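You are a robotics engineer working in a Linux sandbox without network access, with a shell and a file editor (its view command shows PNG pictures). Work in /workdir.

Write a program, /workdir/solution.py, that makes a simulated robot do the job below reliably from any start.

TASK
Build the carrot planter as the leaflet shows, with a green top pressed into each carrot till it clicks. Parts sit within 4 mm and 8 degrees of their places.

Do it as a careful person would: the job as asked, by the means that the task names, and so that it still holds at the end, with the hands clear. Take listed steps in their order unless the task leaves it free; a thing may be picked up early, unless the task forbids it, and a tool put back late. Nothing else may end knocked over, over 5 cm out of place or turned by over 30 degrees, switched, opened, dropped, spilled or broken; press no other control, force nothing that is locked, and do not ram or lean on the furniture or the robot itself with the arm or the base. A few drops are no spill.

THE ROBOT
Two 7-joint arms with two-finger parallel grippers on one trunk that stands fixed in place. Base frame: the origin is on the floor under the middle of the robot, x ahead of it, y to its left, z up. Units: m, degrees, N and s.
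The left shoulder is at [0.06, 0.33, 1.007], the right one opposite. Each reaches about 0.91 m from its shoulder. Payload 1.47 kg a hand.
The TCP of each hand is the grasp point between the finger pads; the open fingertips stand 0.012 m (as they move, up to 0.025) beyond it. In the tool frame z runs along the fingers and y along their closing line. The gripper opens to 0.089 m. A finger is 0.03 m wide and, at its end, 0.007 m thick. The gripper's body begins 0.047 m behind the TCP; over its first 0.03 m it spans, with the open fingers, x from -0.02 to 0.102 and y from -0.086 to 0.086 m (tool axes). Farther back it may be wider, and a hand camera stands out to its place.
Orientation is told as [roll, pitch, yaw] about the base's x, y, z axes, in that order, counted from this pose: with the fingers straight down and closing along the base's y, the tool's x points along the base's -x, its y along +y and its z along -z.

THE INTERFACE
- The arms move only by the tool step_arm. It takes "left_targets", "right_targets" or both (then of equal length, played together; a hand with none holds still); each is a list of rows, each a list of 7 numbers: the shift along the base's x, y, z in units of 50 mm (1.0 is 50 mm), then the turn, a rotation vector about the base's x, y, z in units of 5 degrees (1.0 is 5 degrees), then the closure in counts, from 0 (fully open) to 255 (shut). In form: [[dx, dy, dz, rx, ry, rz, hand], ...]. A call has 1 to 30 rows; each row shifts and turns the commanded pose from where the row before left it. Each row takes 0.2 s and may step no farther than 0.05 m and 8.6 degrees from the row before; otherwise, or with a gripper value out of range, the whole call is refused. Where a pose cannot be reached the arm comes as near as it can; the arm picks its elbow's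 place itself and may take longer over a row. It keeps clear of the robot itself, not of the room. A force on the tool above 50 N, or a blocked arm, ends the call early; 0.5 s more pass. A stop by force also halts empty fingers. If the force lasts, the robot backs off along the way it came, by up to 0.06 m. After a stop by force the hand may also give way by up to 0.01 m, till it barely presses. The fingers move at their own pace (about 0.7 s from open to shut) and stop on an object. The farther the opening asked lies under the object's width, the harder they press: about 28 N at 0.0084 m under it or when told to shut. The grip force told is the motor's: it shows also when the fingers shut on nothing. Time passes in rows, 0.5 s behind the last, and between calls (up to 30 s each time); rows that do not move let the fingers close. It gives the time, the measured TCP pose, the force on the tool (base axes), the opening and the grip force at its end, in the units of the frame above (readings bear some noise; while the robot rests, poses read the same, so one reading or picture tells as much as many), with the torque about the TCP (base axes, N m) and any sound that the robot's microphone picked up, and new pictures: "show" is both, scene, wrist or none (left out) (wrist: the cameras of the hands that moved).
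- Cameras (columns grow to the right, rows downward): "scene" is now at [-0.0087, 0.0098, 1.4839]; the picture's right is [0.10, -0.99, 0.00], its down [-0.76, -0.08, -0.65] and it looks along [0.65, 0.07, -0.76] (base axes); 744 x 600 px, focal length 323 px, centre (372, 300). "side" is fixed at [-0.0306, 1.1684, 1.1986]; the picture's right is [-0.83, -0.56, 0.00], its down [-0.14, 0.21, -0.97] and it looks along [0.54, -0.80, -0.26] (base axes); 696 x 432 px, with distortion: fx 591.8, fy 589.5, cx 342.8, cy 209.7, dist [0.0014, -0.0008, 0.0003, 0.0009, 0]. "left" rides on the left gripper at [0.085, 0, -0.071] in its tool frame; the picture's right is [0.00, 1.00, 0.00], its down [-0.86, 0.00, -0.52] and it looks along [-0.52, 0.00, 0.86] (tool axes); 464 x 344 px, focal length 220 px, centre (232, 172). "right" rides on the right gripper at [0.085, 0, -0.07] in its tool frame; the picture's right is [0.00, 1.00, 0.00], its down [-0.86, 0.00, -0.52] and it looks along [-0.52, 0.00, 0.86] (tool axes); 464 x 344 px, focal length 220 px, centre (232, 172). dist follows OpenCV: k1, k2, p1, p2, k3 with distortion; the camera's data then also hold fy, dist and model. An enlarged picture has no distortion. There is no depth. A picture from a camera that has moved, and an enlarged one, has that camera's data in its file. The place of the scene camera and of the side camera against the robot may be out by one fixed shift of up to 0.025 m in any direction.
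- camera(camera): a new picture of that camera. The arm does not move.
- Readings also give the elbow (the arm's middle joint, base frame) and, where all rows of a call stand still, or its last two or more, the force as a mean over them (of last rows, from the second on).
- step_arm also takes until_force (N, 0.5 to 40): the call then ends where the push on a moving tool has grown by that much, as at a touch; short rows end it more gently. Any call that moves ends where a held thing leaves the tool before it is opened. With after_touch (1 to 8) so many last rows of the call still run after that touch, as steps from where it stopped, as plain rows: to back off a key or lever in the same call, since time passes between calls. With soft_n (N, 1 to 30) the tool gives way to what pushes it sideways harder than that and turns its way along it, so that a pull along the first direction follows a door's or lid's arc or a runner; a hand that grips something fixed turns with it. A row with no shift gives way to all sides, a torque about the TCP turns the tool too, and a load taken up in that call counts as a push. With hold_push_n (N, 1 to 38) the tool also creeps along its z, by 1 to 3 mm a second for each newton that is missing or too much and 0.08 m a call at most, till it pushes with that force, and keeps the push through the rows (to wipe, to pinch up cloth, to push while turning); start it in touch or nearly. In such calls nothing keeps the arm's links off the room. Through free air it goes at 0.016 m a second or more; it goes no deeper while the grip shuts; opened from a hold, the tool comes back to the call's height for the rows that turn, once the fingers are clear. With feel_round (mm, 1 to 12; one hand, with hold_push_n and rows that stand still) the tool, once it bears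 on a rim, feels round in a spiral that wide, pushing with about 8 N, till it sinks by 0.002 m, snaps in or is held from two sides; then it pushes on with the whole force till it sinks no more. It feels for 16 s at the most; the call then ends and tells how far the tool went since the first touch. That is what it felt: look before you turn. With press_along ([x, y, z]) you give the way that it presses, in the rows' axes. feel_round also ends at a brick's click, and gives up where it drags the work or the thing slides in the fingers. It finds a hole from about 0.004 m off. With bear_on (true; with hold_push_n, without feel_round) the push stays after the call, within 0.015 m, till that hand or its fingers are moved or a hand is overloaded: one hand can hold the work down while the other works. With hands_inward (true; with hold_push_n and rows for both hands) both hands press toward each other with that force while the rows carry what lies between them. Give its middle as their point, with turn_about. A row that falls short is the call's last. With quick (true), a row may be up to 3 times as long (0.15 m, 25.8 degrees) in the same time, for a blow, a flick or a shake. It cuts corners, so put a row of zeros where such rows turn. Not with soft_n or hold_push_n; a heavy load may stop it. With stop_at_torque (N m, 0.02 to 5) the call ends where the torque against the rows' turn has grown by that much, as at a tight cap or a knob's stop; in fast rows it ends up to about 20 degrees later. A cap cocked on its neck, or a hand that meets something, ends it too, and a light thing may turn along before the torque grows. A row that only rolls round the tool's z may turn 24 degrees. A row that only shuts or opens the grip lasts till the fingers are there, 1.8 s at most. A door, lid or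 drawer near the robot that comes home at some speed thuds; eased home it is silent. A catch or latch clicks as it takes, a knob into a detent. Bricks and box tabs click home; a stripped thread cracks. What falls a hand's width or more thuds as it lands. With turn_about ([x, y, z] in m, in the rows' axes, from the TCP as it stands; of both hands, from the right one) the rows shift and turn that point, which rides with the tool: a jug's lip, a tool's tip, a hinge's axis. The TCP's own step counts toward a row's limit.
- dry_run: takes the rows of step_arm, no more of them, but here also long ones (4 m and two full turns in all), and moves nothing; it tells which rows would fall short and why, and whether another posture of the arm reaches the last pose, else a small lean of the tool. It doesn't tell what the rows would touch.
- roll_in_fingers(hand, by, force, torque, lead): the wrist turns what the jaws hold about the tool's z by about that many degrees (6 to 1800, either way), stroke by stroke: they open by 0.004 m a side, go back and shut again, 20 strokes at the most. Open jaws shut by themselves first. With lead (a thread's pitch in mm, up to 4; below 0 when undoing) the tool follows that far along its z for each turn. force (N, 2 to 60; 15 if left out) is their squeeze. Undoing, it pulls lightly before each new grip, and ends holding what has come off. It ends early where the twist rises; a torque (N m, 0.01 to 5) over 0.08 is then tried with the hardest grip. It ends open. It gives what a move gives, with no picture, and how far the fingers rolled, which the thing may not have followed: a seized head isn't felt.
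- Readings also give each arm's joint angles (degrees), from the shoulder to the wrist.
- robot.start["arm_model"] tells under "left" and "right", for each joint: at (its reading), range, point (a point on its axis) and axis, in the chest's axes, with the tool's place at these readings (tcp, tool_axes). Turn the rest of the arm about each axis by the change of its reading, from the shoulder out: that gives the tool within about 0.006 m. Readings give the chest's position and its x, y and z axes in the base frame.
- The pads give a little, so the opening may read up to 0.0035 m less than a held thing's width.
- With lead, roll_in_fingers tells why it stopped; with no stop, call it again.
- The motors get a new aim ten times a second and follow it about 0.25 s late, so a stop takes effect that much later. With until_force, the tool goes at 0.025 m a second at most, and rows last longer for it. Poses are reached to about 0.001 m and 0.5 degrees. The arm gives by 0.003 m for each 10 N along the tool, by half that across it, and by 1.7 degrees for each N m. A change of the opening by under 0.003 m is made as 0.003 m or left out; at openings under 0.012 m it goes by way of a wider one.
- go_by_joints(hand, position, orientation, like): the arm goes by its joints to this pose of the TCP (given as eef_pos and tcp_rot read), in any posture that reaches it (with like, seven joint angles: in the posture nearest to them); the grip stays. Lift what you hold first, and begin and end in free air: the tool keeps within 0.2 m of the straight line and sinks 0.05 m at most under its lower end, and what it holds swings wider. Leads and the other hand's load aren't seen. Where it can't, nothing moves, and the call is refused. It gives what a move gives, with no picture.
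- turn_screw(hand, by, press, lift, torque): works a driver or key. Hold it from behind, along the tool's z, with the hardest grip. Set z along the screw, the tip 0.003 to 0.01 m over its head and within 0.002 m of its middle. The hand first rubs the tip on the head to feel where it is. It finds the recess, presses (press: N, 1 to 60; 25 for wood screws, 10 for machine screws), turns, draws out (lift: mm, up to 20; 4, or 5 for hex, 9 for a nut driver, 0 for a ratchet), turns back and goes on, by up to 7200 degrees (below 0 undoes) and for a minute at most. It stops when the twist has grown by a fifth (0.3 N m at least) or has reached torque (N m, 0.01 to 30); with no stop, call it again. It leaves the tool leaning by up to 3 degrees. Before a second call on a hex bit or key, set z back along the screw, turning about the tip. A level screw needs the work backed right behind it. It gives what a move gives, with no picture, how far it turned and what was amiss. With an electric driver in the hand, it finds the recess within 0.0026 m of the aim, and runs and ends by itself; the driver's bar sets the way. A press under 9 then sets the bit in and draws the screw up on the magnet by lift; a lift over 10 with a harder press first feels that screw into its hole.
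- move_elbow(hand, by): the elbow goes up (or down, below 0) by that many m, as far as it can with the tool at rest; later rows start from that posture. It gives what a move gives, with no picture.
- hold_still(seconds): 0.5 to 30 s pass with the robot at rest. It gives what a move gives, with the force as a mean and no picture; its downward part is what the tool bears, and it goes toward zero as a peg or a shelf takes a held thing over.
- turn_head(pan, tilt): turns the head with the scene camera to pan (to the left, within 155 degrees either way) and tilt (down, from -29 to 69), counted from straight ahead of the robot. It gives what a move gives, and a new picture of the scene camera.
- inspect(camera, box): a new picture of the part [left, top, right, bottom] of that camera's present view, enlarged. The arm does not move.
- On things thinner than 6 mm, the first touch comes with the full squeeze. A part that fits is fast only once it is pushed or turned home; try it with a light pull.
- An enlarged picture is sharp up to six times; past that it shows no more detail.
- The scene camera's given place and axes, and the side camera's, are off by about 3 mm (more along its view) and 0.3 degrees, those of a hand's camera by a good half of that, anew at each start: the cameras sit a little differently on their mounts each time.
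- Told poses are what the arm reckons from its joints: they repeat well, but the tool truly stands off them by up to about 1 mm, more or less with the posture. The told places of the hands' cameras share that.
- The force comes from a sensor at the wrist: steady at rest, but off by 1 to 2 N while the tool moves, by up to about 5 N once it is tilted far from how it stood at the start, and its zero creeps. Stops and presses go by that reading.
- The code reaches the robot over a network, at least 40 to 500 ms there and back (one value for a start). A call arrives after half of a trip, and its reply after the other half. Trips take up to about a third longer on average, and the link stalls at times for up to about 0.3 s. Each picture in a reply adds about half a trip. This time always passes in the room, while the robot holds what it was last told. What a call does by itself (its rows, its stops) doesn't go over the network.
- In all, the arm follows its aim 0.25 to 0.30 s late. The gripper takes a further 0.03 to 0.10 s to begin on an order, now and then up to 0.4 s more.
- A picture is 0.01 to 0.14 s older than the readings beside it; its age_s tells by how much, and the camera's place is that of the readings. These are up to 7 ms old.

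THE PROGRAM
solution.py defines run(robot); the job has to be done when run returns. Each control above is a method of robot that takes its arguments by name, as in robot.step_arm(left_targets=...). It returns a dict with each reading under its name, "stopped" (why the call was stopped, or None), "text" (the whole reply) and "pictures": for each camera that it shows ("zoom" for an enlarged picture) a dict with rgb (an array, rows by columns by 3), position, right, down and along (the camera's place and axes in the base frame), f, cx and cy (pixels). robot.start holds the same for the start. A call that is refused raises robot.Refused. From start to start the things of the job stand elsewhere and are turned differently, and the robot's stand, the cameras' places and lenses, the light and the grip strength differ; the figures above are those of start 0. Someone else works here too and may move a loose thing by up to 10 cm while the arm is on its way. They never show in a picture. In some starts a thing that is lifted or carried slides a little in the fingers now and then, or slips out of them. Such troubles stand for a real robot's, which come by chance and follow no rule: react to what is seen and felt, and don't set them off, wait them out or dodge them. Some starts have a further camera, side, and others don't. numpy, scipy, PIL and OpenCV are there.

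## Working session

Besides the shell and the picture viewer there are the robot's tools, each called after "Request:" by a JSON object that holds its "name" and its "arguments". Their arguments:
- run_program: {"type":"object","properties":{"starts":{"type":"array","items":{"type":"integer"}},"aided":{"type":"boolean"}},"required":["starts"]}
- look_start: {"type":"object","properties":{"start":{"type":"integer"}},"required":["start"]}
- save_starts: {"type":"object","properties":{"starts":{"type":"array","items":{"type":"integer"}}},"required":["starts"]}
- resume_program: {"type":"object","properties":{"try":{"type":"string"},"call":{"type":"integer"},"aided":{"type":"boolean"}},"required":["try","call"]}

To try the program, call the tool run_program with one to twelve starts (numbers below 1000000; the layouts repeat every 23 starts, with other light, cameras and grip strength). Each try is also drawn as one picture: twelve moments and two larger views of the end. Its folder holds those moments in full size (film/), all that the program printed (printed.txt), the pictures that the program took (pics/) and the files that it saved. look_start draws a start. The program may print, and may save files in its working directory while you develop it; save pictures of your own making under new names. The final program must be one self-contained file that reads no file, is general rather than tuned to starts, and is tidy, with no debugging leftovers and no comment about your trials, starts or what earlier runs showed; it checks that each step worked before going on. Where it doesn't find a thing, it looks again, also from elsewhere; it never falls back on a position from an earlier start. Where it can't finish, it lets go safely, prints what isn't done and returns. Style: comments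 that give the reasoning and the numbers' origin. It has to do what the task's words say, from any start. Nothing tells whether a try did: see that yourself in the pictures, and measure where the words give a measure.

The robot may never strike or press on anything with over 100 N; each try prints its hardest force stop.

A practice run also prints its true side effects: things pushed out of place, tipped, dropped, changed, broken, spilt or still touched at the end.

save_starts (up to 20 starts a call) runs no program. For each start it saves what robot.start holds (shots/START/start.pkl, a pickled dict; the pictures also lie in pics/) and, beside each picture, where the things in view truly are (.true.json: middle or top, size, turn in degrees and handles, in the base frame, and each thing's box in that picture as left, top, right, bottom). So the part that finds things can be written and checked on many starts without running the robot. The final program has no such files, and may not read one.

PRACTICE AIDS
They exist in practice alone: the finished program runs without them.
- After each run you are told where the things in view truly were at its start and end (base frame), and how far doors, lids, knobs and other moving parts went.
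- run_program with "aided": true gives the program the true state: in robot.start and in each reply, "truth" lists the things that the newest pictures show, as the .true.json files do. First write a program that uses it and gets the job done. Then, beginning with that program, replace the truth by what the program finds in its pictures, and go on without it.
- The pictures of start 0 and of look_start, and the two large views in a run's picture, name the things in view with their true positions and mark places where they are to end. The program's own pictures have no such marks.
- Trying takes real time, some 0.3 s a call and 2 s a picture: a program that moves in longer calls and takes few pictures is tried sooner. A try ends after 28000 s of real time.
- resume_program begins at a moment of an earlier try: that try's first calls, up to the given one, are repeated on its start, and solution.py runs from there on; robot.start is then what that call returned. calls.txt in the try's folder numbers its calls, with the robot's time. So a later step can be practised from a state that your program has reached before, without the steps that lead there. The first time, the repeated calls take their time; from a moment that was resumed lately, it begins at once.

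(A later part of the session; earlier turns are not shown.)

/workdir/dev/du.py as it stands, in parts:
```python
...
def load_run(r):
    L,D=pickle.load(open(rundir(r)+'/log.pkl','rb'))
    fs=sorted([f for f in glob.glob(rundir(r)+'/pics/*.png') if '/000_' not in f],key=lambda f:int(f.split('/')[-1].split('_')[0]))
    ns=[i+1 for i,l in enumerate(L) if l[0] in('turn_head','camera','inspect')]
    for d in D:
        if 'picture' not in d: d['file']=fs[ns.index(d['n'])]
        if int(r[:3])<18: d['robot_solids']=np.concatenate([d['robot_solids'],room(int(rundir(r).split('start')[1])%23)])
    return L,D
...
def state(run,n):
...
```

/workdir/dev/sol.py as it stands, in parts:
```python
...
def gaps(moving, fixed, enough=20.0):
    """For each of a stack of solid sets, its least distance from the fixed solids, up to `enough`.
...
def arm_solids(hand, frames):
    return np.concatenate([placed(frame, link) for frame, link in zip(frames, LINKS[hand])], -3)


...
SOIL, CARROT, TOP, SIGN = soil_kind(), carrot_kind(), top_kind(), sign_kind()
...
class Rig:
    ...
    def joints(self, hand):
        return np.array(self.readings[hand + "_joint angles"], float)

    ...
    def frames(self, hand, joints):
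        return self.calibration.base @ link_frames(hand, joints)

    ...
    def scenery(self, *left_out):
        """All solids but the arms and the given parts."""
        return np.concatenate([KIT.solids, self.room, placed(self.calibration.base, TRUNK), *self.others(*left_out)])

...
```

Request:
{"name": "run_program", "arguments": {"starts": [23,24,25,27,28,32,34], "aided": true}}

```text
start 23: the program ran to its end; ended at 1285 s after 737 calls; force stops 0; side effects: none; picture: runs/027_start23/film.png
truly, at the start (base frame, m): long side panel middle [0.595, 0.117, 0.775], turned -90.0 degrees; short end panel middle [0.557, 0.367, 0.775], turned -90.0 degrees; long side panel middle [0.549, 0.117, 0.775], turned -90.0 degrees; short end panel middle [0.557, 0.447, 0.775], turned -90.0 degrees; soil board middle [0.485, 0.117, 0.764], turned -90.0 degrees; wooden carrot middle [0.702, 0.521, 0.76], turned -88.0 degrees; wooden carrot middle [0.844, 0.441, 0.752], turned -107.0 degrees; wooden carrot middle [0.476, 0.391, 0.76], turned 122.0 degrees; wooden carrot middle [0.477, 0.339, 0.76], turned 127.0 degrees; wooden carrot middle [0.587, 0.283, 0.76], turned 45.0 degrees; garden sign middle [0.731, -0.173, 0.811], turned -90.0 degrees; carrot top middle [0.767, -0.125, 0.753], turned 151.0 degrees; carrot top middle [0.687, -0.188, 0.754], turned -114.0 degrees; carrot top middle [0.758, -0.241, 0.754], turned -156.0 degrees; carrot top middle [0.537, -0.127, 0.754], turned -34.0 degrees; carrot top middle [0.535, -0.257, 0.754], turned -139.0 degrees
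truly, at the end (base frame, m): long side panel middle [0.713, 0.137, 0.791], turned -90.0 degrees; short end panel middle [0.687, 0.26, 0.791], turned 0.0 degrees; long side panel middle [0.661, 0.136, 0.791], turned -90.0 degrees; short end panel middle [0.687, 0.013, 0.791], turned 0.0 degrees; soil board middle [0.688, 0.136, 0.822], turned -90.0 degrees; wooden carrot middle [0.687, 0.22, 0.806], turned -12.0 degrees; wooden carrot middle [0.687, 0.178, 0.806], turned -115.0 degrees; wooden carrot middle [0.687, 0.052, 0.806], turned 102.0 degrees; wooden carrot middle [0.687, 0.094, 0.806], turned 10.0 degrees; wooden carrot middle [0.687, 0.136, 0.806], turned 44.0 degrees; garden sign middle [0.687, -0.03, 0.827], turned -90.0 degrees; carrot top middle [0.687, 0.22, 0.876], turned 91.0 degrees; carrot top middle [0.687, 0.136, 0.876], turned 90.0 degrees; carrot top middle [0.687, 0.178, 0.876], turned 90.0 degrees; carrot top middle [0.687, 0.094, 0.876], turned 90.0 degrees; carrot top middle [0.687, 0.052, 0.876], turned 91.0 degrees
hare 0.92 moved [0. 0. 0.] [-0.1 -0.   0. ] err [ 0.25 -0.1   0.45] 0
  [737] seen 1v 10/45 top [ 0.6 19.5 98.9] tilt 0.2 share 0.97 moved [ 0. -0. -0.] [-0.1 -0.   0. ] err [ 0.12 -0.63  0.53] 0
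  [737] seen 1v 10/45 top [ 0.5 61.2 98.9] tilt 0.1 share 1.00 moved [ 0. -0.  0.] [-0. -0. -0.] err [ 0.1  -0.91  0.48] 0
  [737] seen 1v 1/44 sign [   1.  -146.6   15.9] tilt 0.3 share 0.95 moved [0.4 0.  0.1] [ 0.  -0.3  0.1] err [ 0.15 -0.67  0.06] 0
The planter is built.
calls 737 real in calls 949 cpu 111

start 24: the program ran to its end; ended at 1092 s after 520 calls; force stops 0; side effects: none; picture: runs/027_start24/film.png
truly, at the start (base frame, m): long side panel middle [0.593, -0.004, 0.775], turned -89.0 degrees; short end panel middle [0.55, 0.245, 0.775], turned -89.0 degrees; long side panel middle [0.547, -0.005, 0.775], turned -89.0 degrees; short end panel middle [0.549, 0.325, 0.775], turned -89.0 degrees; soil board middle [0.483, -0.006, 0.764], turned -89.0 degrees; wooden carrot middle [0.866, 0.388, 0.752], turned -27.0 degrees; wooden carrot middle [0.496, 0.389, 0.76], turned 127.0 degrees; wooden carrot middle [0.585, 0.362, 0.76], turned -2.0 degrees; wooden carrot middle [0.497, 0.183, 0.76], turned -73.0 degrees; wooden carrot middle [0.8, 0.213, 0.752], turned -21.0 degrees; garden sign middle [0.736, -0.291, 0.811], turned -89.0 degrees; carrot top middle [0.684, -0.349, 0.754], turned 25.0 degrees; carrot top middle [0.782, -0.261, 0.75], turned -36.0 degrees; carrot top middle [0.79, -0.32, 0.75], turned -86.0 degrees; carrot top middle [0.702, -0.303, 0.754], turned -27.0 degrees; carrot top middle [0.54, -0.311, 0.754], turned -177.0 degrees
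truly, at the end (base frame, m): long side panel middle [0.711, 0.018, 0.791], turned -89.0 degrees; short end panel middle [0.683, 0.14, 0.791], turned 1.0 degrees; long side panel middle [0.66, 0.016, 0.791], turned -89.0 degrees; short end panel middle [0.688, -0.105, 0.791], turned -179.0 degrees; soil board middle [0.685, 0.018, 0.822], turned 91.0 degrees; wooden carrot middle [0.686, -0.067, 0.806], turned -64.0 degrees; wooden carrot middle [0.685, 0.018, 0.806], turned 117.0 degrees; wooden carrot middle [0.683, 0.06, 0.806], turned 75.0 degrees; wooden carrot middle [0.685, -0.024, 0.806], turned 156.0 degrees; wooden carrot middle [0.796, -0.012, 0.752], turned 10.0 degrees; garden sign middle [0.736, -0.291, 0.811], turned -89.0 degrees; carrot top middle [0.684, -0.349, 0.754], turned 25.0 degrees; carrot top middle [0.782, -0.261, 0.75], turned -36.0 degrees; carrot top middle [0.79, -0.32, 0.75], turned -86.0 degrees; carrot top middle [0.702, -0.303, 0.754], turned -27.0 degrees; carrot top middle [0.54, -0.311, 0.754], turned -177.0 degrees
(most recent call last):
  File "solution.py", line 2143, in run
    else: _run(robot)
          ~~~~^^^^^^^
  File "solution.py", line 2052, in run
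    build(rig)
    ~~~~~^^^^^
  File "solution.py", line 2021, in build
    take_stock(rig, min(setbacks / 3, 1))
    ~~~~~~~~~~^^^^^^^^^^^^^^^^^^^^^^^^^^^
  File "solution.py", line 2159, in take_stock
    if STOCKS[0] > 7: raise RuntimeError("limit")
                      ^^^^^^^^^^^^^^^^^^^^^^^^^^^
RuntimeError: limit

calls 520 real in calls 646 cpu 330

start 25: the program ran to its end; ended at 1225 s after 819 calls; force stops 0; side effects: none; picture: runs/027_start25/film.png
truly, at the start (base frame, m): long side panel middle [0.624, 0.126, 0.775], turned -87.0 degrees; short end panel middle [0.572, 0.374, 0.775], turned -87.0 degrees; long side panel middle [0.578, 0.124, 0.775], turned -87.0 degrees; short end panel middle [0.568, 0.454, 0.775], turned -87.0 degrees; soil board middle [0.514, 0.12, 0.764], turned -87.0 degrees; wooden carrot middle [0.464, 0.29, 0.76], turned 48.0 degrees; wooden carrot middle [0.469, 0.416, 0.76], turned -85.0 degrees; wooden carrot middle [0.484, 0.476, 0.76], turned -122.0 degrees; wooden carrot middle [0.61, 0.376, 0.76], turned 165.0 degrees; wooden carrot middle [0.604, 0.649, 0.752], turned 80.0 degrees; garden sign middle [0.776, -0.156, 0.811], turned -87.0 degrees; carrot top middle [0.828, -0.145, 0.75], turned -119.0 degrees; carrot top middle [0.589, -0.203, 0.754], turned -14.0 degrees; carrot top middle [0.857, -0.215, 0.746], turned 123.0 degrees; carrot top middle [0.725, -0.217, 0.754], turned 166.0 degrees; carrot top middle [0.581, -0.137, 0.754], turned -20.0 degrees
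truly, at the end (base frame, m): long side panel middle [0.74, 0.152, 0.791], turned -87.0 degrees; short end panel middle [0.721, 0.028, 0.791], turned 3.0 degrees; long side panel middle [0.688, 0.149, 0.791], turned -87.0 degrees; short end panel middle [0.708, 0.273, 0.791], turned 3.0 degrees; soil board middle [0.715, 0.15, 0.822], turned -87.0 degrees; wooden carrot middle [0.716, 0.108, 0.806], turned 58.0 degrees; wooden carrot middle [0.71, 0.234, 0.806], turned 53.0 degrees; wooden carrot middle [0.714, 0.15, 0.806], turned -145.0 degrees; wooden carrot middle [0.712, 0.193, 0.806], turned 28.0 degrees; wooden carrot middle [0.718, 0.067, 0.806], turned -66.0 degrees; garden sign middle [0.723, -0.016, 0.827], turned -88.0 degrees; carrot top middle [0.71, 0.234, 0.876], turned 93.0 degrees; carrot top middle [0.716, 0.108, 0.876], turned 93.0 degrees; carrot top middle [0.712, 0.193, 0.876], turned 93.0 degrees; carrot top middle [0.714, 0.15, 0.876], turned 93.0 degrees; carrot top middle [0.718, 0.067, 0.876], turned 93.0 degrees
 [-0.2 -0.  -0.3] [-0.1 -0.1  0. ] err [ 1.4   1.25 -1.18] 0
  [819] seen 1v 10/45 top [ -0.1 103.8  98.7] tilt 0.3 share 1.00 moved [0.  0.1 0. ] [-0.1 -0.   0. ] err [-1.14  1.18 -0.24] 0
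  [819] seen 1v 10/45 top [ 0.2 62.  98.5] tilt 0.2 share 0.89 moved [ 0. -0.  0.] [-0.1 -0.   0. ] err [-0.6   0.43 -0.41] 0
  [819] seen 1v 1/44 sign [   1.4 -146.5   15.7] tilt 0.9 share 0.91 moved [-0.1  0.  -0.2] [ 0.1 -0.  -0. ] err [ 0.13  1.13 -0.7 ] 0
The planter is built.
calls 819 real in calls 929 cpu 120

start 27: the program ran to its end; ended at 1314 s after 815 calls; force stops 0; side effects: none; picture: runs/027_start27/film.png
truly, at the start (base frame, m): long side panel middle [0.603, 0.065, 0.775], turned -95.0 degrees; short end panel middle [0.589, 0.317, 0.775], turned -95.0 degrees; long side panel middle [0.557, 0.069, 0.775], turned -95.0 degrees; short end panel middle [0.596, 0.397, 0.775], turned -95.0 degrees; soil board middle [0.494, 0.075, 0.764], turned -95.0 degrees; wooden carrot middle [0.743, 0.566, 0.752], turned -50.0 degrees; wooden carrot middle [0.502, 0.405, 0.76], turned -81.0 degrees; wooden carrot middle [0.657, 0.436, 0.76], turned -8.0 degrees; wooden carrot middle [0.472, 0.288, 0.76], turned 38.0 degrees; wooden carrot middle [0.796, 0.291, 0.76], turned 176.0 degrees; garden sign middle [0.712, -0.237, 0.811], turned -95.0 degrees; carrot top middle [0.671, -0.215, 0.754], turned 19.0 degrees; carrot top middle [0.653, -0.31, 0.754], turned 130.0 degrees; carrot top middle [0.694, -0.304, 0.754], turned 140.0 degrees; carrot top middle [0.755, -0.254, 0.75], turned -27.0 degrees; carrot top middle [0.503, -0.264, 0.754], turned -103.0 degrees
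truly, at the end (base frame, m): long side panel middle [0.671, 0.078, 0.791], turned -95.0 degrees; short end panel middle [0.708, 0.199, 0.791], turned -5.0 degrees; long side panel middle [0.723, 0.073, 0.791], turned -95.0 degrees; short end panel middle [0.686, -0.046, 0.791], turned 175.0 degrees; soil board middle [0.697, 0.076, 0.822], turned 85.0 degrees; wooden carrot middle [0.697, 0.076, 0.806], turned -95.0 degrees; wooden carrot middle [0.693, 0.034, 0.806], turned 36.0 degrees; wooden carrot middle [0.701, 0.118, 0.806], turned -1.0 degrees; wooden carrot middle [0.689, -0.007, 0.806], turned 113.0 degrees; wooden carrot middle [0.704, 0.159, 0.806], turned 75.0 degrees; garden sign middle [0.681, -0.09, 0.827], turned -96.0 degrees; carrot top middle [0.701, 0.118, 0.876], turned 85.0 degrees; carrot top middle [0.697, 0.076, 0.876], turned 85.0 degrees; carrot top middle [0.693, 0.034, 0.876], turned 85.0 degrees; carrot top middle [0.704, 0.159, 0.876], turned 85.0 degrees; carrot top middle [0.69, -0.007, 0.876], turned 85.0 degrees
ved [ 0.1 -0.   0. ] [-0. -0.  0.] err [ 0.05  0.38 -0.06] 0
  [815] seen 1v 12/45 top [ 0.5 19.9 98.5] tilt 0.1 share 0.98 moved [0.  0.1 0.1] [-0. -0.  0.] err [-0.08  0.35 -0.01] 0
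  [815] seen 1v 12/45 top [  0.2 103.6  98.4] tilt 0.2 share 1.00 moved [ 0.1 -0.   0. ] [-0.1 -0.   0. ] err [ 0.34  0.82 -0.1 ] 0
  [815] seen 1v 1/44 sign [   0.5 -147.1   15.5] tilt 0.0 share 0.82 moved [ 0.3 -0.1  0.1] [-0.  -0.2  0.1] err [ 0.39  0.1  -0.56] 0
The planter is built.
calls 815 real in calls 942 cpu 128

start 28: the program ran to its end; ended at 1211 s after 764 calls; force stops 0; side effects: none; picture: runs/027_start28/film.png
truly, at the start (base frame, m): long side panel middle [0.563, 0.07, 0.775], turned -95.0 degrees; short end panel middle [0.551, 0.322, 0.775], turned -95.0 degrees; long side panel middle [0.517, 0.074, 0.775], turned -95.0 degrees; short end panel middle [0.556, 0.415, 0.78], turned -95.0 degrees; soil board middle [0.454, 0.079, 0.764], turned -95.0 degrees; wooden carrot middle [0.519, 0.354, 0.766], turned -71.0 degrees; wooden carrot middle [0.643, 0.488, 0.757], turned 167.0 degrees; wooden carrot middle [0.614, 0.348, 0.76], turned -18.0 degrees; wooden carrot middle [0.829, 0.357, 0.752], turned 130.0 degrees; wooden carrot middle [0.458, 0.347, 0.76], turned -72.0 degrees; garden sign middle [0.674, -0.231, 0.811], turned -95.0 degrees; carrot top middle [0.62, -0.316, 0.754], turned 120.0 degrees; carrot top middle [0.717, -0.205, 0.752], turned -100.0 degrees; carrot top middle [0.629, -0.181, 0.754], turned -18.0 degrees; carrot top middle [0.628, -0.236, 0.754], turned -25.0 degrees; carrot top middle [0.718, -0.296, 0.751], turned 33.0 degrees
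truly, at the end (base frame, m): long side panel middle [0.683, 0.079, 0.791], turned -95.0 degrees; short end panel middle [0.646, -0.041, 0.791], turned -5.0 degrees; long side panel middle [0.631, 0.083, 0.791], turned -95.0 degrees; short end panel middle [0.667, 0.204, 0.791], turned 175.0 degrees; soil board middle [0.657, 0.081, 0.822], turned 85.0 degrees; wooden carrot middle [0.649, -0.002, 0.806], turned -114.0 degrees; wooden carrot middle [0.656, 0.081, 0.806], turned 57.0 degrees; wooden carrot middle [0.663, 0.165, 0.806], turned -63.0 degrees; wooden carrot middle [0.66, 0.123, 0.806], turned -61.0 degrees; wooden carrot middle [0.652, 0.04, 0.806], turned 28.0 degrees; garden sign middle [0.642, -0.085, 0.827], turned -95.0 degrees; carrot top middle [0.649, -0.002, 0.876], turned 85.0 degrees; carrot top middle [0.656, 0.082, 0.876], turned 85.0 degrees; carrot top middle [0.66, 0.123, 0.876], turned 85.0 degrees; carrot top middle [0.663, 0.165, 0.876], turned 84.0 degrees; carrot top middle [0.652, 0.04, 0.876], turned 85.0 degrees
ved [0.1 0.1 0.1] [-0. -0. -0.] err [ 0.02  0.05 -0.58] 0
  [764] seen 1v 12/44 top [ -0.  -63.7  98.7] tilt 0.3 share 0.94 moved [ 0.1 -0.3  0.1] [ 0. -0.  0.] err [-0.11  0.47 -0.26] 0
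  [764] seen 1v 15/44 top [ -0.3 -21.8  98.7] tilt 0.1 share 0.98 moved [ 0.1 -0.   0. ] [-0. -0.  0.] err [ 0.38  0.28 -0.3 ] 0
  [764] seen 1v 1/43 sign [   0.5 -146.5   16. ] tilt 0.5 share 0.94 moved [-0.   0.1 -0.1] [ 0.  -0.  -0.2] err [-0.3   0.9  -0.55] 0
The planter is built.
calls 764 real in calls 882 cpu 114

start 32: the program ran to its end; ended at 1345 s after 710 calls; force stops 0; side effects: none; picture: runs/027_start32/film.png
truly, at the start (base frame, m): long side panel middle [0.608, -0.093, 0.775], turned -96.0 degrees; short end panel middle [0.596, 0.159, 0.775], turned -96.0 degrees; long side panel middle [0.563, -0.088, 0.775], turned -96.0 degrees; short end panel middle [0.604, 0.239, 0.775], turned -96.0 degrees; soil board middle [0.499, -0.082, 0.764], turned -96.0 degrees; wooden carrot middle [0.56, 0.286, 0.76], turned -157.0 degrees; wooden carrot middle [0.631, 0.222, 0.76], turned 12.0 degrees; wooden carrot middle [0.482, 0.148, 0.76], turned 104.0 degrees; wooden carrot middle [0.666, 0.179, 0.76], turned -12.0 degrees; wooden carrot middle [0.654, 0.386, 0.752], turned 120.0 degrees; garden sign middle [0.715, -0.396, 0.811], turned -96.0 degrees; carrot top middle [0.63, -0.342, 0.78], turned -96.0 degrees; carrot top middle [0.671, -0.407, 0.754], turned -165.0 degrees; carrot top middle [0.618, -0.461, 0.78], turned -96.0 degrees; carrot top middle [0.765, -0.351, 0.751], turned 143.0 degrees; carrot top middle [0.67, -0.454, 0.754], turned -54.0 degrees
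truly, at the end (base frame, m): long side panel middle [0.728, -0.085, 0.791], turned -96.0 degrees; short end panel middle [0.715, 0.04, 0.791], turned -6.0 degrees; long side panel middle [0.676, -0.08, 0.791], turned -96.0 degrees; short end panel middle [0.69, -0.205, 0.791], turned 173.0 degrees; soil board middle [0.703, -0.082, 0.822], turned -96.0 degrees; wooden carrot middle [0.702, -0.083, 0.806], turned 107.0 degrees; wooden carrot middle [0.698, -0.124, 0.806], turned -163.0 degrees; wooden carrot middle [0.711, 0.001, 0.806], turned 84.0 degrees; wooden carrot middle [0.694, -0.165, 0.806], turned -115.0 degrees; wooden carrot middle [0.707, -0.041, 0.806], turned 88.0 degrees; garden sign middle [0.686, -0.249, 0.827], turned -96.0 degrees; carrot top middle [0.711, 0.001, 0.876], turned -96.0 degrees; carrot top middle [0.698, -0.124, 0.876], turned 84.0 degrees; carrot top middle [0.707, -0.041, 0.876], turned -96.0 degrees; carrot top middle [0.694, -0.165, 0.876], turned 84.0 degrees; carrot top middle [0.702, -0.082, 0.876], turned 84.0 degrees
00 moved [ 0.1 -0.   0.1] [ 0.  0. -0.] err [ 0.67 -0.13  0.42] 0
  [710] seen 1v 11/45 top [ 0.5 20.  98.7] tilt 0.2 share 0.95 moved [-0. -0. -0.] [ 0. -0. -0.] err [ 0.65 -0.61  0.52] 0
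  [710] seen 1v 10/45 top [ 0.7 61.9 98.7] tilt 0.5 share 1.00 moved [-0.  -0.  -0.1] [ 0.1 -0.  -0. ] err [0.07 0.09 0.54] 0
  [710] seen 1v 12/45 sign [   0.6 -147.4   16.3] tilt 0.3 share 0.83 moved [ 0.3 -0.3  0.1] [-0.2 -0.1  0. ] err [-0.78 -0.34  0.66] 0
The planter is built.
calls 710 real in calls 979 cpu 141

start 34: the program ran to its end; ended at 1121 s after 707 calls; force stops 0; side effects: none; picture: runs/027_start34/film.png
truly, at the start (base frame, m): long side panel middle [0.509, 0.065, 0.775], turned -94.0 degrees; short end panel middle [0.487, 0.317, 0.775], turned -94.0 degrees; long side panel middle [0.463, 0.068, 0.775], turned -94.0 degrees; short end panel middle [0.492, 0.397, 0.775], turned -94.0 degrees; soil board middle [0.399, 0.072, 0.764], turned -94.0 degrees; wooden carrot middle [0.433, 0.334, 0.76], turned -139.0 degrees; wooden carrot middle [0.539, 0.396, 0.76], turned 18.0 degrees; wooden carrot middle [0.513, 0.234, 0.762], turned -171.0 degrees; wooden carrot middle [0.459, 0.452, 0.76], turned -36.0 degrees; wooden carrot middle [0.743, 0.454, 0.752], turned -145.0 degrees; garden sign middle [0.628, -0.233, 0.811], turned -94.0 degrees; carrot top middle [0.677, -0.239, 0.749], turned -4.0 degrees; carrot top middle [0.698, -0.195, 0.746], turned 113.0 degrees; carrot top middle [0.437, -0.236, 0.754], turned -12.0 degrees; carrot top middle [0.696, -0.283, 0.746], turned 70.0 degrees; carrot top middle [0.427, -0.304, 0.754], turned -130.0 degrees
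truly, at the end (base frame, m): long side panel middle [0.628, 0.077, 0.791], turned -94.0 degrees; short end panel middle [0.61, 0.202, 0.791], turned -3.0 degrees; long side panel middle [0.577, 0.08, 0.791], turned -94.0 degrees; short end panel middle [0.594, -0.044, 0.791], turned -4.0 degrees; soil board middle [0.603, 0.079, 0.822], turned 86.0 degrees; wooden carrot middle [0.597, -0.005, 0.806], turned 90.0 degrees; wooden carrot middle [0.607, 0.163, 0.806], turned -100.0 degrees; wooden carrot middle [0.602, 0.079, 0.806], turned 52.0 degrees; wooden carrot middle [0.605, 0.121, 0.806], turned -10.0 degrees; wooden carrot middle [0.6, 0.037, 0.806], turned -128.0 degrees; garden sign middle [0.591, -0.087, 0.827], turned -94.0 degrees; carrot top middle [0.608, 0.163, 0.876], turned 86.0 degrees; carrot top middle [0.605, 0.121, 0.876], turned 86.0 degrees; carrot top middle [0.602, 0.079, 0.876], turned 86.0 degrees; carrot top middle [0.597, -0.005, 0.876], turned 86.0 degrees; carrot top middle [0.6, 0.037, 0.876], turned 86.0 degrees
5 moved [ 0.1 -0.   0.1] [-0. -0.  0.] err [ 0.81 -0.27 -0.27] 0
  [707] seen 1v 13/43 top [  0.6 -22.2  98.6] tilt 0.5 share 1.00 moved [0.1 0.1 0. ] [-0. -0.  0.] err [ 0.37  0.09 -0.28] 0
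  [707] seen 1v 12/43 top [  0.4 103.9  98.8] tilt 0.4 share 1.00 moved [0.1 0.1 0.1] [-0.1 -0.   0. ] err [ 0.35 -0.22 -0.09] 0
  [707] seen 1v 9/41 sign [   4.5 -146.7   15.7] tilt 2.3 share 0.91 moved [-0.1 -0.  -0.1] [-0. -0. -0.] err [ 3.08  0.05 -0.75] 0
The planter is built.
calls 707 real in calls 831 cpu 99
```

```bash
cd /workdir; python dev/sumry.py 027_start24
```

```text
027_start24: | 29 side l6 10>10 c4 (57 seen side 3v 7/74 s0.90 mv[2.4 -0.1 0.3]) | 57 side l6 11>10 c4 | 88 end l6 40>40 c16 | 116 end l6 1>0 c13 (132 hand 3v s0.77 [-0.7 0.6 -4.9][0. 0.2 0. ]) | 144 soil l58 20>20 c6 | 173 carrot l29 15>80 c10 | 201 carrot r29 56>30 c10 | 233 carrot l29 12>80 c15 | 260*carrot l29 42>5 c16 | 279 carrot r29 25>60 c12 {308 SHOVE carrot [119. 214. 4.] by [-51. -63. -0.] t30 turn 33 c-1 532.3} {[316] stroke True [-0. -0.6 0.1]} (319 off [9.0, 11.8]) {319 SHOVE carrot [100. 148. 4.] by [-7. -36. -0.] t16 turn 2 c-9 573.2} {[327] stroke True [-0.9 -0.7 0. ]} (330 off [8.6, 3.7]) {330 SHOVE carrot [97. 114. 4.] by [-5. -32. -0.] t17 turn 3 c-8 610.5} {[337] stroke True [-0.5 -0.7 -0.3]} (340 off [8.3, 2.1]) {340 SHOVE carrot [97. 85. 4.] by [-2. -22. -0.] t10 turn 4 c-3 642.0} {[347] stroke True [-0.4 -0.6 -0.6]} (350 off [10.1, 27.8]) {350 SHOVE carrot [97. 67. 5.] by [-6. -39. 0.] t9 turn 11 c4 676.4} {[357] stroke True [-0.2 -0.7 -0.5]} (360 off [5.6, 6.4]) {Setback: no carrot is seen that can be taken} {Setback: no carrot is seen that can be taken} {[413] stock carrot [101. 32. 3.] False} {Setback: no carrot is seen that can be taken} {[436] stock carrot [101. 32. 3.] [103. 34. 1.]} {Setback: no carrot is seen that can be taken} {[459] stock carrot [103. 34. 1.] [100. 32. 4.]} {Setback: no carrot is seen that can be taken} {Setback: no carrot is seen that can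 be taken} {509 SHOVE carrot [101. 33. 3.] by [3. -54. -0.] t16 turn 0 c24 1032.8} (513 seen carrot 2v 24/38 s0.91 mv[0.5 -0.2 2.8]) {[516] stroke True [0.3 -1. -0.5]} (519 off [10.5, 13.7]) {Setback: no carrot is seen that can be taken} {Traceback (most recent call last):} {File "solution.py", line 2143, in run} {else: _run(robot)} {~~~~^^^^^^^} {File "solution.py", line 2052, in run} {build(rig)} {~~~~~^^^^^} {File "solution.py", line 2021, in build} {take_stock(rig, min(setbacks / 3, 1))} {~~~~~~~~~~^^^^^^^^^^^^^^^^^^^^^^^^^^^} {File "solution.py", line 2159, in take_stock} {if STOCKS[0] > 7: raise RuntimeError("limit")} {^^^^^^^^^^^^^^^^^^^^^^^^^^^} {RuntimeError: limit} {calls 520 real in calls 646 cpu 330}
```

```bash
cd /workdir; python dev/sumry.py 027_start23 027_start25 027_start27 027_start28 027_start32 027_start34
```

```text
027_start23: | 30 side l6 1>0 c3 | 58 side l6 2>0 c2 | 89 end l6 10>10 c14 | 121 end l6 1>0 c14 | 148 soil l58 0>0 c3 | 178 carrot l29 36>50 c10 | 205 carrot l29 47>40 c11 | 234*carrot l26 19>5 c7 | 251 carrot l29 15>70 c12 | 280*carrot l29 25>25 c9 (301 off [0.8, 9.2]) | 301 carrot l29 46>40 c11 (322 hand 3v s0.63 [-0.4 0.4 -0. ][0. 0.2 -12.9]) | 335*carrot l18 43>15 c18 (346 grip [14.3, 17.5, -0.3, 0.4, 0.2]) | 355 carrot l29 36>50 c11 | 384 top r32 2>90 c11 Pl F17 | 430 top l32 4>90 c14 Pl F15 | 479*top r33 15>13 c14 (495 off [4.8, 6.7]) | 495 top l32 3>90 c11 (520 down 3.6) (521 down 3.47) Pl F16 | 546*top r14 2>3 c14 | 564 top l32 4>90 c11 Pl F15 | 613*sign r10 70>20 c15 (619 seen sign 2v 33/63 s0.80 mv[2.8 0.6 -0.3]) | 632*top r32 45>47 c12 | 650 top l32 3>90 c10 Pl F16 | 699 sign l72 2>90 c16 (706 seen sign 2v 34/87 s0.89 mv[-0.2 0.1 2.7]) {The planter is built.} {calls 737 real in calls 949 cpu 111}
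027_start25: | 29 side l6 1>0 c3 | 58 side l6 2>0 c2 (83 down 7.06) (85 down 6.46) (90 hand 3v s0.90 [0.3 0.5 -6.1][0.2 -0.1 -0.1]) | 102 end l6 20>20 c17 (124 hand 3v s0.78 [-0.5 -0.1 -5. ][0. 0.5 0. ]) | 135 end l6 1>0 c13 | 162 soil l58 0>0 c3 (179 hand 3v s0.86 [-0.5 0.2 -6.9][-0.2 0.2 0.3]) | 192 carrot l29 69>20 c10 {REFUSED 206 the carrot has left the fingers} {Setback: the carrot has left the fingers} {[230] stock carrot [-231. 297. 13.] [-236. 298. 17.]} | 230 carrot l29 11>80 c10 | 256 carrot l29 39>50 c11 (261 seen carrot 2v 49/65 s0.64 mv[-0.4 -0.4 0.5]) | 285 carrot l29 43>50 c13 | 313 carrot l29 39>50 c14 | 342 carrot l29 27>80 c16 | 370*top r60 4>3 c10 | 386 top r32 4>90 c10 Pl F17 | 433*top r60 4>3 c12 | 449 top l32 3>90 c12 Pl F17 | 498*top r60 12>10 c17 | 518 top l32 4>90 c11 Pl F17 | 567*top r14 56>57 c19 | 589 top l32 7>100 c16 Pl F18 | 639*sign r10 71>20 c15 {STOP 651 go_by_joints stopped (right hand): the arm was blocked (forearm on something outside); the commanded pose is now the meas} {TEXT 651 ['the right forearm leant on something, up to 17 N']} {Setback: the right arm was stopped: stopped (right hand): the arm was blocked (forearm on something outside); the commanded pose i} | 684*sign r72 81>10 c19 | 703*top r14 31>43 c18 | 720 top l32 4>90 c10 (744 miss) Pl F16 | 779 sign r10 1>90 c18 (801 miss) {The planter is built.} {calls 819 real in calls 929 cpu 120}
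027_start27: | 31 side l6 10>10 c4 | 59 side l6 1>0 c2 | 90 end l6 20>20 c14 | 120 end l6 1>0 c13 | 146 soil l58 0>0 c4 | 175 carrot l29 26>80 c10 (192 hand 2v s0.85 [4.4 1.4 2.8][1. -3.8 0.6]) | 203 carrot l29 22>70 c12 {REFUSED 215 the carrot has left the fingers} {Setback: the carrot has left the fingers} {[243] stock top [3. -274. 7.] [2. -273. 5.]} | 243 carrot l29 9>70 c11 | 271*carrot l29 25>25 c7 | 289 carrot l29 15>70 c11 | 317*carrot l18 5>5 c9 | 334 carrot l29 55>30 c11 | 365*carrot l18 20>5 c14 (374 grip [14.9, 17.5, 0.4, -0.1, 0.4]) | 384 carrot l29 15>70 c11 | 411 top r32 4>90 c11 Pr F16 | 455*top r32 39>37 c12 | 477 top l32 5>90 c12 Pl F15 | 524*top r32 19>17 c8 | 542 top l32 4>90 c10 Pl F15 | 592*sign r10 70>20 c15 (597 seen sign 2v 38/68 s0.81 mv[2.8 0.2 -0.4]) | 610*top r3 1>3 c12 (617 short [0.6, 1.0, -3.2]) (619 short [0.8, 0.1, -3.0]) (621 short [1.2, 0.2, -3.2]) {Setback: the fingers met something on their way to the top} {[647] stock sign [-150. -180. 3.] [-151. -180. 5.]} | 647*top r3 5>3 c13 | 663 top l32 4>90 c15 Pl F16 | 713*top r60 15>40 c19 | 730 top l32 5>90 c11 Pl F16 | 779 sign l72 1>90 c15 {The planter is built.} {calls 815 real in calls 942 cpu 128}
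027_start28: {[29] stock end panel [-130. 330. 27.] [-130. 343. 33.]} | 29 side l6 1>0 c4 | 58 side l6 2>0 c2 | 89 end l6 13>10 c14 | 120 end l6 37>0 c13 | 149 soil l58 0>0 c4 | 179 carrot l29 18>60 c10 | 207 carrot l29 26>70 c13 | 236 carrot l29 15>80 c14 | 265*carrot l29 36>15 c8 | 284 carrot l29 16>70 c11 | 313*carrot l29 35>5 c15 | 335 carrot l29 6>80 c10 | 362 top r32 3>90 c12 Pl F15 | 412*top r33 9>7 c11 (430 off [4.0, 7.4]) | 430 top l32 4>90 c12 Pl F16 | 482*top r14 2>3 c12 | 503 top l32 4>90 c10 Pl F16 | 551*top r3 5>3 c13 (559 grip [2.7, 3.0, -1.5, -2.6, 6.3]) | 567 top l32 3>90 c10 Pl F16 | 615*sign r10 71>20 c15 (634 off [212.9, 179.9]) | 634*top r60 5>3 c8 | 650 top l32 3>90 c10 Pl F17 | 700 sign r72 3>90 c15 (705 seen sign 2v -1/82 s0.42 mv[1.5 3.6 7. ]) {Setback: the sign is not where it was} {[731] stock sign [-50. -415. -3.] [-59. -499. -2.]} | 731 sign r72 1>90 c17 {The planter is built.} {calls 764 real in calls 882 cpu 114}
027_start32: | 29 side r6 10>10 c5 | 58 side r6 10>10 c3 (79 miss) | 92 end l6 20>20 c16 | 120 end r6 40>40 c18 | 146 soil r58 20>20 c5 | 175 carrot l29 26>80 c10 | 201 carrot l29 9>80 c12 | 231 carrot l29 13>80 c11 {259 SHOVE carrot [-102. 316. 12.] by [12. 74. -0.] t3 turn 5 c2 482.1} {[267] stroke True [0.1 -0.2 0.1]} (270 off [21.9, 17.8]) | 270 carrot l29 30>70 c20 {298 SHOVE carrot [-63. 277. 13.] by [-16. -68. -0.] t10 turn 0 c-3 580.1} {[306] stroke True [-0.1 0.2 -0.1]} (309 off [23.8, 49.3]) {309 SHOVE carrot [-59. 218. 12.] by [-34. 2. -0.] t35 turn 0 c2 619.6} {[319] stroke True [-0.3 -0.3 0.2]} (322 off [16.8, 24.6]) | 322*carrot l26 39>5 c13 | 340 carrot r29 45>40 c16 | 370 top r32 20>20 c5 Pr F16 | 417 top r8 20>20 c5 Pr F17 | 462*top r33 6>3 c14 (471 grip [31.2, 33.0, -0.2, -0.8, 0.8]) (480 off [7.6, 10.4]) | 480 top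 r32 4>90 c10 Pr F18 | 526*sign r10 51>40 c17 | 545*top r60 5>3 c9 | 561 top r32 3>90 c11 Pr F19 | 608*top r33 18>27 c13 (620 grip [30.7, 33.0, -0.3, -0.2, 0.3]) (630 off [8.6, 12.1]) | 630 top r32 4>90 c10 Pr F15 | 678 sign r72 0>90 c15 {The planter is built.} {calls 710 real in calls 979 cpu 141}
027_start34: | 29 side l6 1>0 c4 | 57 side l6 1>0 c2 | 87 end l6 1>0 c13 | 116 end l6 1>0 c14 (143 seen end 2v 8/47 s0.59 mv[0. 0.1 0.2]) | 143 soil l58 0>0 c4 | 172 carrot l29 12>80 c11 | 201 carrot l29 30>70 c12 | 232 carrot l29 21>70 c12 (260 seen carrot 3v 40/59 s0.78 mv[2.5 -0.6 1.3]) | 260 carrot l29 16>70 c11 | 287*carrot l26 5>5 c8 | 305 carrot l29 36>50 c11 (312 short [-0.5, -0.4, -6.9]) | 333 top r32 4>90 c11 Pr F15 | 381 top r32 14>90 c15 (387 seen top 2v 86/92 s0.54 mv[0.7 -0.4 -1. ]) (391 grip [0.0, 32.0, 0.8, 1.4, 3.7]) {Setback: the jaws haven't closed well on the top} {[417] stock top [-151. -373. 9.] [-157. -382. 6.]} | 417 top r32 2>90 c16 (436 hand 3v s0.56 [-0.3 -0.2 -0.1][-0.2 0.5 -0.8]) (444 seen top 3v 11/84 s0.81 mv[-0.3 -0.7 2.3]) Pl F16 | 463*top r60 4>3 c10 | 478 top l32 2>90 c10 Pl F14 | 529*top r33 5>7 c11 (537 grip [30.7, 33.0, 0.5, 0.0, 1.1]) (547 off [7.0, 9.5]) | 547 top l32 4>90 c11 Pl F16 | 597*top r60 11>10 c13 | 616 top l32 5>90 c10 Pl F18 | 666 sign r10 1>0 c3 (671 seen sign 2v 30/57 s0.85 mv[2.3 -0.5 -0.7]) (689 miss) (703 seen sign 3v 17/104 s0.95 mv[4.6 0.3 -0.2]) {The planter is built.} {calls 707 real in calls 831 cpu 99}
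```

```bash
cd /workdir/dev; cat c23.py | head -60; cat du.py | head -80; python calls.py 027_start25 644 656
```

```text
from du import *
LAY=pickle.load(open('layouts.pkl','rb'))
def draw(parts,rm,s,x0=-260,x1=200,y0=-600,y1=0,k=0.8):
    im=np.full((int((x1-x0)*k),int((y1-y0)*k),3),255,np.uint8)
    P=lambda p:np.int32(np.column_stack([(y1-p[:,1])*k,(x1-p[:,0])*k])*16)
    for S,c in [(KIT.solids[1:2],(220,225,235)),(KIT.solids[2:],(200,170,120)),(rm[-2:-1],(180,180,180))]:
        for b in S: cv2.fillConvexPoly(im,cv2.convexHull(P(corners(b))),c,16,4)
    for n,T in parts:
        c={'top':(0,150,0),'carrot':(255,120,0),'sign':(0,0,0)}.get(n,(120,120,255))
        for pc in KINDS[n].pieces: cv2.fillConvexPoly(im,cv2.convexHull(P(apply(T,pc))),c,16,4)
    return label(im,s)
if __name__=='__main__':
    ims=[draw(LAY[s][1],room(s),s,k=0.62) for s in range(12)]
    cv2.imwrite('/tmp/m.png',np.vstack([np.hstack(ims[i:i+4]) for i in range(0,12,4)])[...,::-1])
import pickle,glob,time,json,sys
from util import loadpic,montage,truth
from sol import *
np.set_printoptions(precision=2,suppress=True,linewidth=170)
def robot_solids(B,r):
    S=[]
    for h in HANDS:
        F=B@link_frames(h,np.array(r[h+'_joint angles']))
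        S+=[placed(T,s) for T,s in zip(F,LINKS[h]+[hand_solids(r[h+'_opening']*1000)])]
    return np.concatenate(S)
def start_views(s):
    st=pickle.load(open(f'/workdir/shots/{s}/start.pkl','rb')); c=Calibration()
    mk=lambda n:View(st['pictures'][n],c.camera_pose(n,st['pictures'][n]),robot_solids(c.base,st))
    K,sc=find_mat(mk('scene')); c.base=inv(K)@c.base; V={};sh=[sc]
    for n in c.CAMERAS:
        V[n]=mk(n); sh.append(c.register(n,V[n],KIT.solids,True,spread(7,0.6) if n=='scene' else None))
    return c,V,np.array(sh)
def overlay(view,items,solids=KIT.solids,s=1):
    im=cv2.resize(np.clip(view.rgb,0,255).astype(np.uint8),None,fx=s,fy=s,interpolation=cv2.INTER_CUBIC)
    for shape,T in items:
        for u,v in view.project(expected_edges(view,shape,T,solids)[0])[0]*s: im[int(v):int(v)+1+(s>1),int(u):int(u)+1+(s>1)]=(255,0,255) if shape is not KIT else (0,255,255)
    return im
def cal_views():
    from util import calpics
    G,K=calpics(); K=K.copy(); K[:3,3]*=1000; V={}
    names=pickle.load(open('/workdir/dev/groups7.pkl','rb'))
    for g,ns in zip(G,names):
        for p,n in zip(g,ns):
            T=pose(1000*p['position'],axes(p['along'],p['right']))
            i=int(n.split('/')[-1][:3])
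            V[i]=View(p,T,placed(T@inv(CAMERA_ON_HAND),hand_solids(88.8)) if i<115 else ROOM[:0])
    return V,inv(K)
KINDS={k.name:k for k in (SIDE_PANEL,END_PANEL,SOIL,CARROT,TOP,SIGN)}
NAMES={'carrot top':TOP,'long side panel':SIDE_PANEL,'short end panel':END_PANEL,'soil board':SOIL,'garden sign':SIGN,'wooden carrot':CARROT}
def rundir(r): return sorted(glob.glob(f'/workdir/runs/{r}' if '_' in r else f'/workdir/runs/{r}_*'))[0]
def room(s): return np.concatenate([ROOM,placed(pickle.load(open('/workdir/dev/leaflets.pkl','rb'))[s],LEAFLET)])
def load_run(r):
    L,D=pickle.load(open(rundir(r)+'/log.pkl','rb'))
    fs=sorted([f for f in glob.glob(rundir(r)+'/pics/*.png') if '/000_' not in f],key=lambda f:int(f.split('/')[-1].split('_')[0]))
    ns=[i+1 for i,l in enumerate(L) if l[0] in('turn_head','camera','inspect')]
    for d in D:
        if 'picture' not in d: d['file']=fs[ns.index(d['n'])]
        if int(r[:3])<18: d['robot_solids']=np.concatenate([d['robot_solids'],room(int(rundir(r).split('start')[1])%23)])
    return L,D
def run_view(d):
    p=d.get('picture') or loadpic(d['file'])
    if isinstance(p['rgb'],bytes): p=dict(p,rgb=cv2.imdecode(np.frombuffer(p['rgb'],np.uint8),1)[...,::-1])
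    v=View(p,d['T'],d['robot_solids'],d['balance']); v.d=d; return v
def label(im,t):
    im=np.ascontiguousarray(im); cv2.putText(im,str(t),(4,16),0,0.55,(255,0,0),2); return im
def small(v,items=(),w=464):
    return label(cv2.resize(overlay(v,items),(w,w*3//4),interpolation=cv2.INTER_AREA),v.d['n'])
import types
def state(run,n):
    S=pickle.load(open(rundir(run)+'/states.pkl','rb'));s=S[n];parts=[]
    for d in s['parts']:
        parts.append(Part(KINDS[d['kind']],None));vars(parts[-1]).update(dict(d,kind=KINDS[d['kind']]))
    for p in parts:
        if p.place is not None: p.place=min(PLACES[p.kind],key=lambda T:difference(T,p.place)[0])
    L=pickle.load(open(rundir(run)+'/log.pkl','rb'))[0]
    r=[l[2] for l in L[:n] if 'left_eef_pos' in l[2]] or [l[2] for l in L[::-1] if 'left_eef_pos' in l[2]]
    rig=Rig(types.SimpleNamespace(start=dict(r[-1],pictures=S['lenses'])),parts)
    rig.room=s['room'] if 'room' in s else room(2);vars(rig.calibration).update(s['cal']);rig.held={h:(parts[i],seat) for h,(i,seat) in s['held'].items()}
    return rig
646 step r t977.0 at [ -2. -290.9 78.4] n6 ask [24.8 -0. -9.5] [ 0.2 -0.7 0.4] got [25. -0.5 -9.1] [ 0. -0.5 0.4] until=8 F[-0.2 -0.3 0.1] o19.6
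647 step r t978.0 at [ 6.1 -290.7 75.8] n2 ask [ 7.6 0.1 -2.6] [0. 0. 0.] got [ 8.1 0.2 -2.6] [-0. -0. 0.] until=8 F[-0. -0.5 0.3] o19.6
648 step r t981.4 at [ 26.5 -289.9 69. ] n14 ask [20.8 0.3 -7.1] [0. 0. 0.] got [20.4 0.8 -6.8] [ 0. 0. -0.] until=2.5 F[-0.4 -0.5 0.1] o19.6
649 step r t982.4 at [ 26.5 -290. 69. ] n1 ask [0. 0. 0.] [0. 0. 0.] got [-0. -0.1 -0. ] [-0. -0. -0.1] F[-0.4 -0.6 0.4] o10.1
650 step r t984.9 at [ 26.2 -290.1 118.4] n10 ask [ 0. -0. 50.] [0. 0. 0.] got [-0.3 -0.1 49.4] [0. 0. 0.1] until=20 F[-0.2 -0.4 -0. ] o10.1
651 go_b r t988.7 at [ -1.8 -315.4 126.2] q [-22. 38. 32. 104. -69. 9. 49.] dq 98.5 F[-0.5 -0.3 -0.1] o10.1 STOP
652 step l t991.6 at [ 0.2 60. 247. ] n11 ask [ 0.1 -1.1 54.8] [ 0.1 -0.2 -0.1] got [-0.2 -1. 55.2] [-0. -0.1 -0. ] until=15 F[ 0.2 0.3 -0.1] o17.1
653 go_b r t993.3 at [ 19.1 -294.1 180.7] q [ -9. 32. 23. 98. -109. 14. 92.] dq 0.6 F[-0.5 -0.4 -0.1] o10.1
654 go_b r t995.2 at [ 25.8 -290.5 119.1] q [ 1. 37. 16. 101. -154. 32. 152.] dq 2.4 F[-0.1 -0.4 -0.2] o10.1
655 step r t997.4 at [ 27. -289.9 81. ] n8 ask [ 1.7 0.3 -38.5] [-0. -0.8 0.4] got [ 1.2 0.5 -38.1] [-0.1 -0.9 0.4] until=4 F[-0. -0.7 -0.2] o10.1
656 step r t999.6 at [ 26.9 -289.8 69.1] n8 ask [ -0. 0. -12.] [0. 0. 0.] got [ -0.1 0.1 -11.9] [0. 0. 0.1] until=2.5 F[-0.4 -0.5 -0. ] o10.1
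```

```bash
cd /workdir; ls runs/027_start24/film; python - <<'E'
from PIL import Image
im=Image.open('runs/027_start24/film.png'); print(im.size)
E
```

```text
00_0s.png
01_34s.png
02_87s.png
03_126s.png
04_183s.png
05_254s.png
06_317s.png
07_441s.png
08_627s.png
09_854s.png
10_954s.png
11_1092s.png
(1280, 1000)
```

```bash
cd /workdir/dev; cat > c44.py <<'E'
from du import *
L,D=load_run('027_start25')
rig=state('027_start25',639)
for n in range(640,656):
    c,kw,r,_=L[n-1]
    if 'right_joint angles' in r: print(n,c,np.array(r['right_joint angles']),np.array(r['left_joint angles']),np.round(kw.get('like',[]),0), r['t'])
print(L[650][2]['text'][-900:])
rig.readings=L[649][2]
a=rig.joints('right'); b=np.array(L[650][1]['like']); s=np.array(L[650][2]['right_joint angles'])
line=np.linspace(a,b,21)
print(np.linalg.norm(line-s,axis=1).round(0))
sign=[p for p in rig.parts if p.kind is SIGN][0]
ob=rig.scenery(sign)
F=rig.frames('right',line); print(gaps(arm_solids('right',F),ob,100).round(0))
F=rig.frames('right',s[None]); A=arm_solids('right',F)[0]
for i,x in enumerate(A):
    g=[float(gaps(x[None],o[None],200)) for o in ob]; print(i,np.argmin(g),round(min(g)),x[:3,3].round())
E
python c44.py
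```

```text
640 step_arm [  0.1  40.3  22.  105.3 115.9  53.2 147.4] [ 13.2  42.8  -2.3  60.1   1.5  76.9 104.1] [] 967.0
641 go_by_joints [  5.9  41.   13.7  72.8  36.8  67.7 169.1] [ 13.2  42.8  -2.3  60.1   1.5  76.9 104.1] [  5.  41.  15.  73.  36.  68. 169.] 969.4
642 go_by_joints [   5.4   32.4   20.1  107.2 -104.2   39.   153.2] [ 13.2  42.8  -2.3  60.1   1.5  76.9 104.1] [   4.   33.   22.  107. -104.   40.  153.] 972.9
643 go_by_joints [   0.6   33.9   18.   114.3 -157.7   41.7  157.3] [ 13.2  42.8  -2.3  60.1   1.5  76.9 104.1] [   2.   33.   16.  114. -157.   41.  158.] 974.7
646 step_arm [   0.4   38.6   17.8  108.4 -159.4   40.8  156.8] [ 13.2  42.8  -2.3  60.1   1.5  76.9 104.1] [] 977.0
647 step_arm [   0.4   40.1   17.7  106.3 -159.4   40.2  156.2] [ 13.2  42.8  -2.3  60.1   1.5  76.9 104.1] [] 978.0
648 step_arm [   0.6   43.9   17.5  100.7 -159.5   38.5  155. ] [ 13.2  42.8  -2.3  60.1   1.5  76.9 104.1] [] 981.4
649 step_arm [   0.6   43.9   17.5  100.7 -159.5   38.5  154.9] [ 13.2  42.8  -2.3  60.1   1.5  76.9 104.1] [] 982.4
650 step_arm [  -0.4   37.8   18.2  101.7 -156.    33.7  152.2] [ 13.2  42.8  -2.3  60.1   1.5  76.9 104.1] [] 984.9
651 go_by_joints [-21.5  37.5  32.5 103.6 -68.7   8.8  48.7] [ 13.3  42.9  -2.3  59.9   1.5  77.  104.2] [-17.  31.  47. 112. -49.  61. -50.] 988.7
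652 step_arm [-21.5  37.5  32.5 103.6 -68.7   8.8  48.7] [ 13.2  44.8  -2.4  47.7   1.6  87.3 104.3] [] 991.6
653 go_by_joints [  -8.6   31.9   23.2   98.2 -108.7   14.4   92.2] [ 13.2  44.8  -2.4  47.8   1.6  87.3 104.3] [  -9.   32.   23.   98. -109.   14.   93.] 993.3
654 go_by_joints [   1.1   37.4   16.5  101.3 -154.2   32.5  151.9] [ 13.2  44.8  -2.5  47.8   1.6  87.3 104.3] [   3.   37.   14.  101. -154.   32.  154.] 995.2
655 step_arm [   0.8   42.4   17.3  100.9 -158.7   37.3  154.5] [ 13.2  44.8  -2.5  47.8   1.6  87.3 104.3] [] 997.4
t: 988.7
left_eef_pos: [0.7117, 0.1924, 0.9389]
left_tcp_rot: [0.2, 0.1, -87.0]
left_ft_force: [0.0, 0.1, -0.8]
left_moment: [-0.02, 0.0, 0.01]
left_opening: 0.0171
left_gripper_force: 0.0
left_joint angles: [13.3, 42.9, -2.3, 59.9, 1.5, 77.0, 104.2]
left_elbow: [0.2919, 0.277, 1.1859]
right_eef_pos: [0.73, -0.1836, 0.8733]
right_tcp_rot: [-0.1, 40.5, -164.8]
right_ft_force: [-0.5, -0.3, -0.1]
right_moment: [0.04, -0.08, 0.02]
right_opening: 0.0101
right_gripper_force: 23.9
right_joint angles: [-21.5, 37.5, 32.5, 103.6, -68.7, 8.8, 48.7]
right_elbow: [0.2691, -0.3821, 1.213]
the right forearm leant on something, up to 17 N
chest position: [-0.0001, -0.0, 1.0072]
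chest axes: [[1.0, 0.0, 0.0], [0.0, 1.0, 0.0], [0.0, 0.0, 1.0]]
head pan, tilt: [0.0, 50.0]
stops so far: 1
stopped (right hand): the arm was blocked (forearm on something outside); the commanded pose is now the measured one
[140. 129. 119. 108.  98.  89.  79.  71.  63.  57.  53.  52.  52.  56.  61.  68.  76.  85.  95. 105. 115.]
[81. 80. 78. 77. 75. 74. 73. 71. 70. 69. 68. 66. 65. 64. 63. 62. 61. 61. 60. 59. 58.]
0 15 76 [-601. -461.  371.]
1 15 92 [-551. -450.  437.]
2 15 108 [-502. -441.  471.]
3 15 16 [-472. -512.  457.]
4 15 21 [-422. -543.  451.]
5 15 41 [-346. -493.  440.]
6 15 89 [-302. -460.  401.]
7 15 106 [-232. -454.  363.]
8 15 104 [-173. -448.  328.]
9 15 146 [-174. -382.  301.]
10 0 200 [-142. -346.  295.]
11 15 150 [-161. -386.  279.]
```

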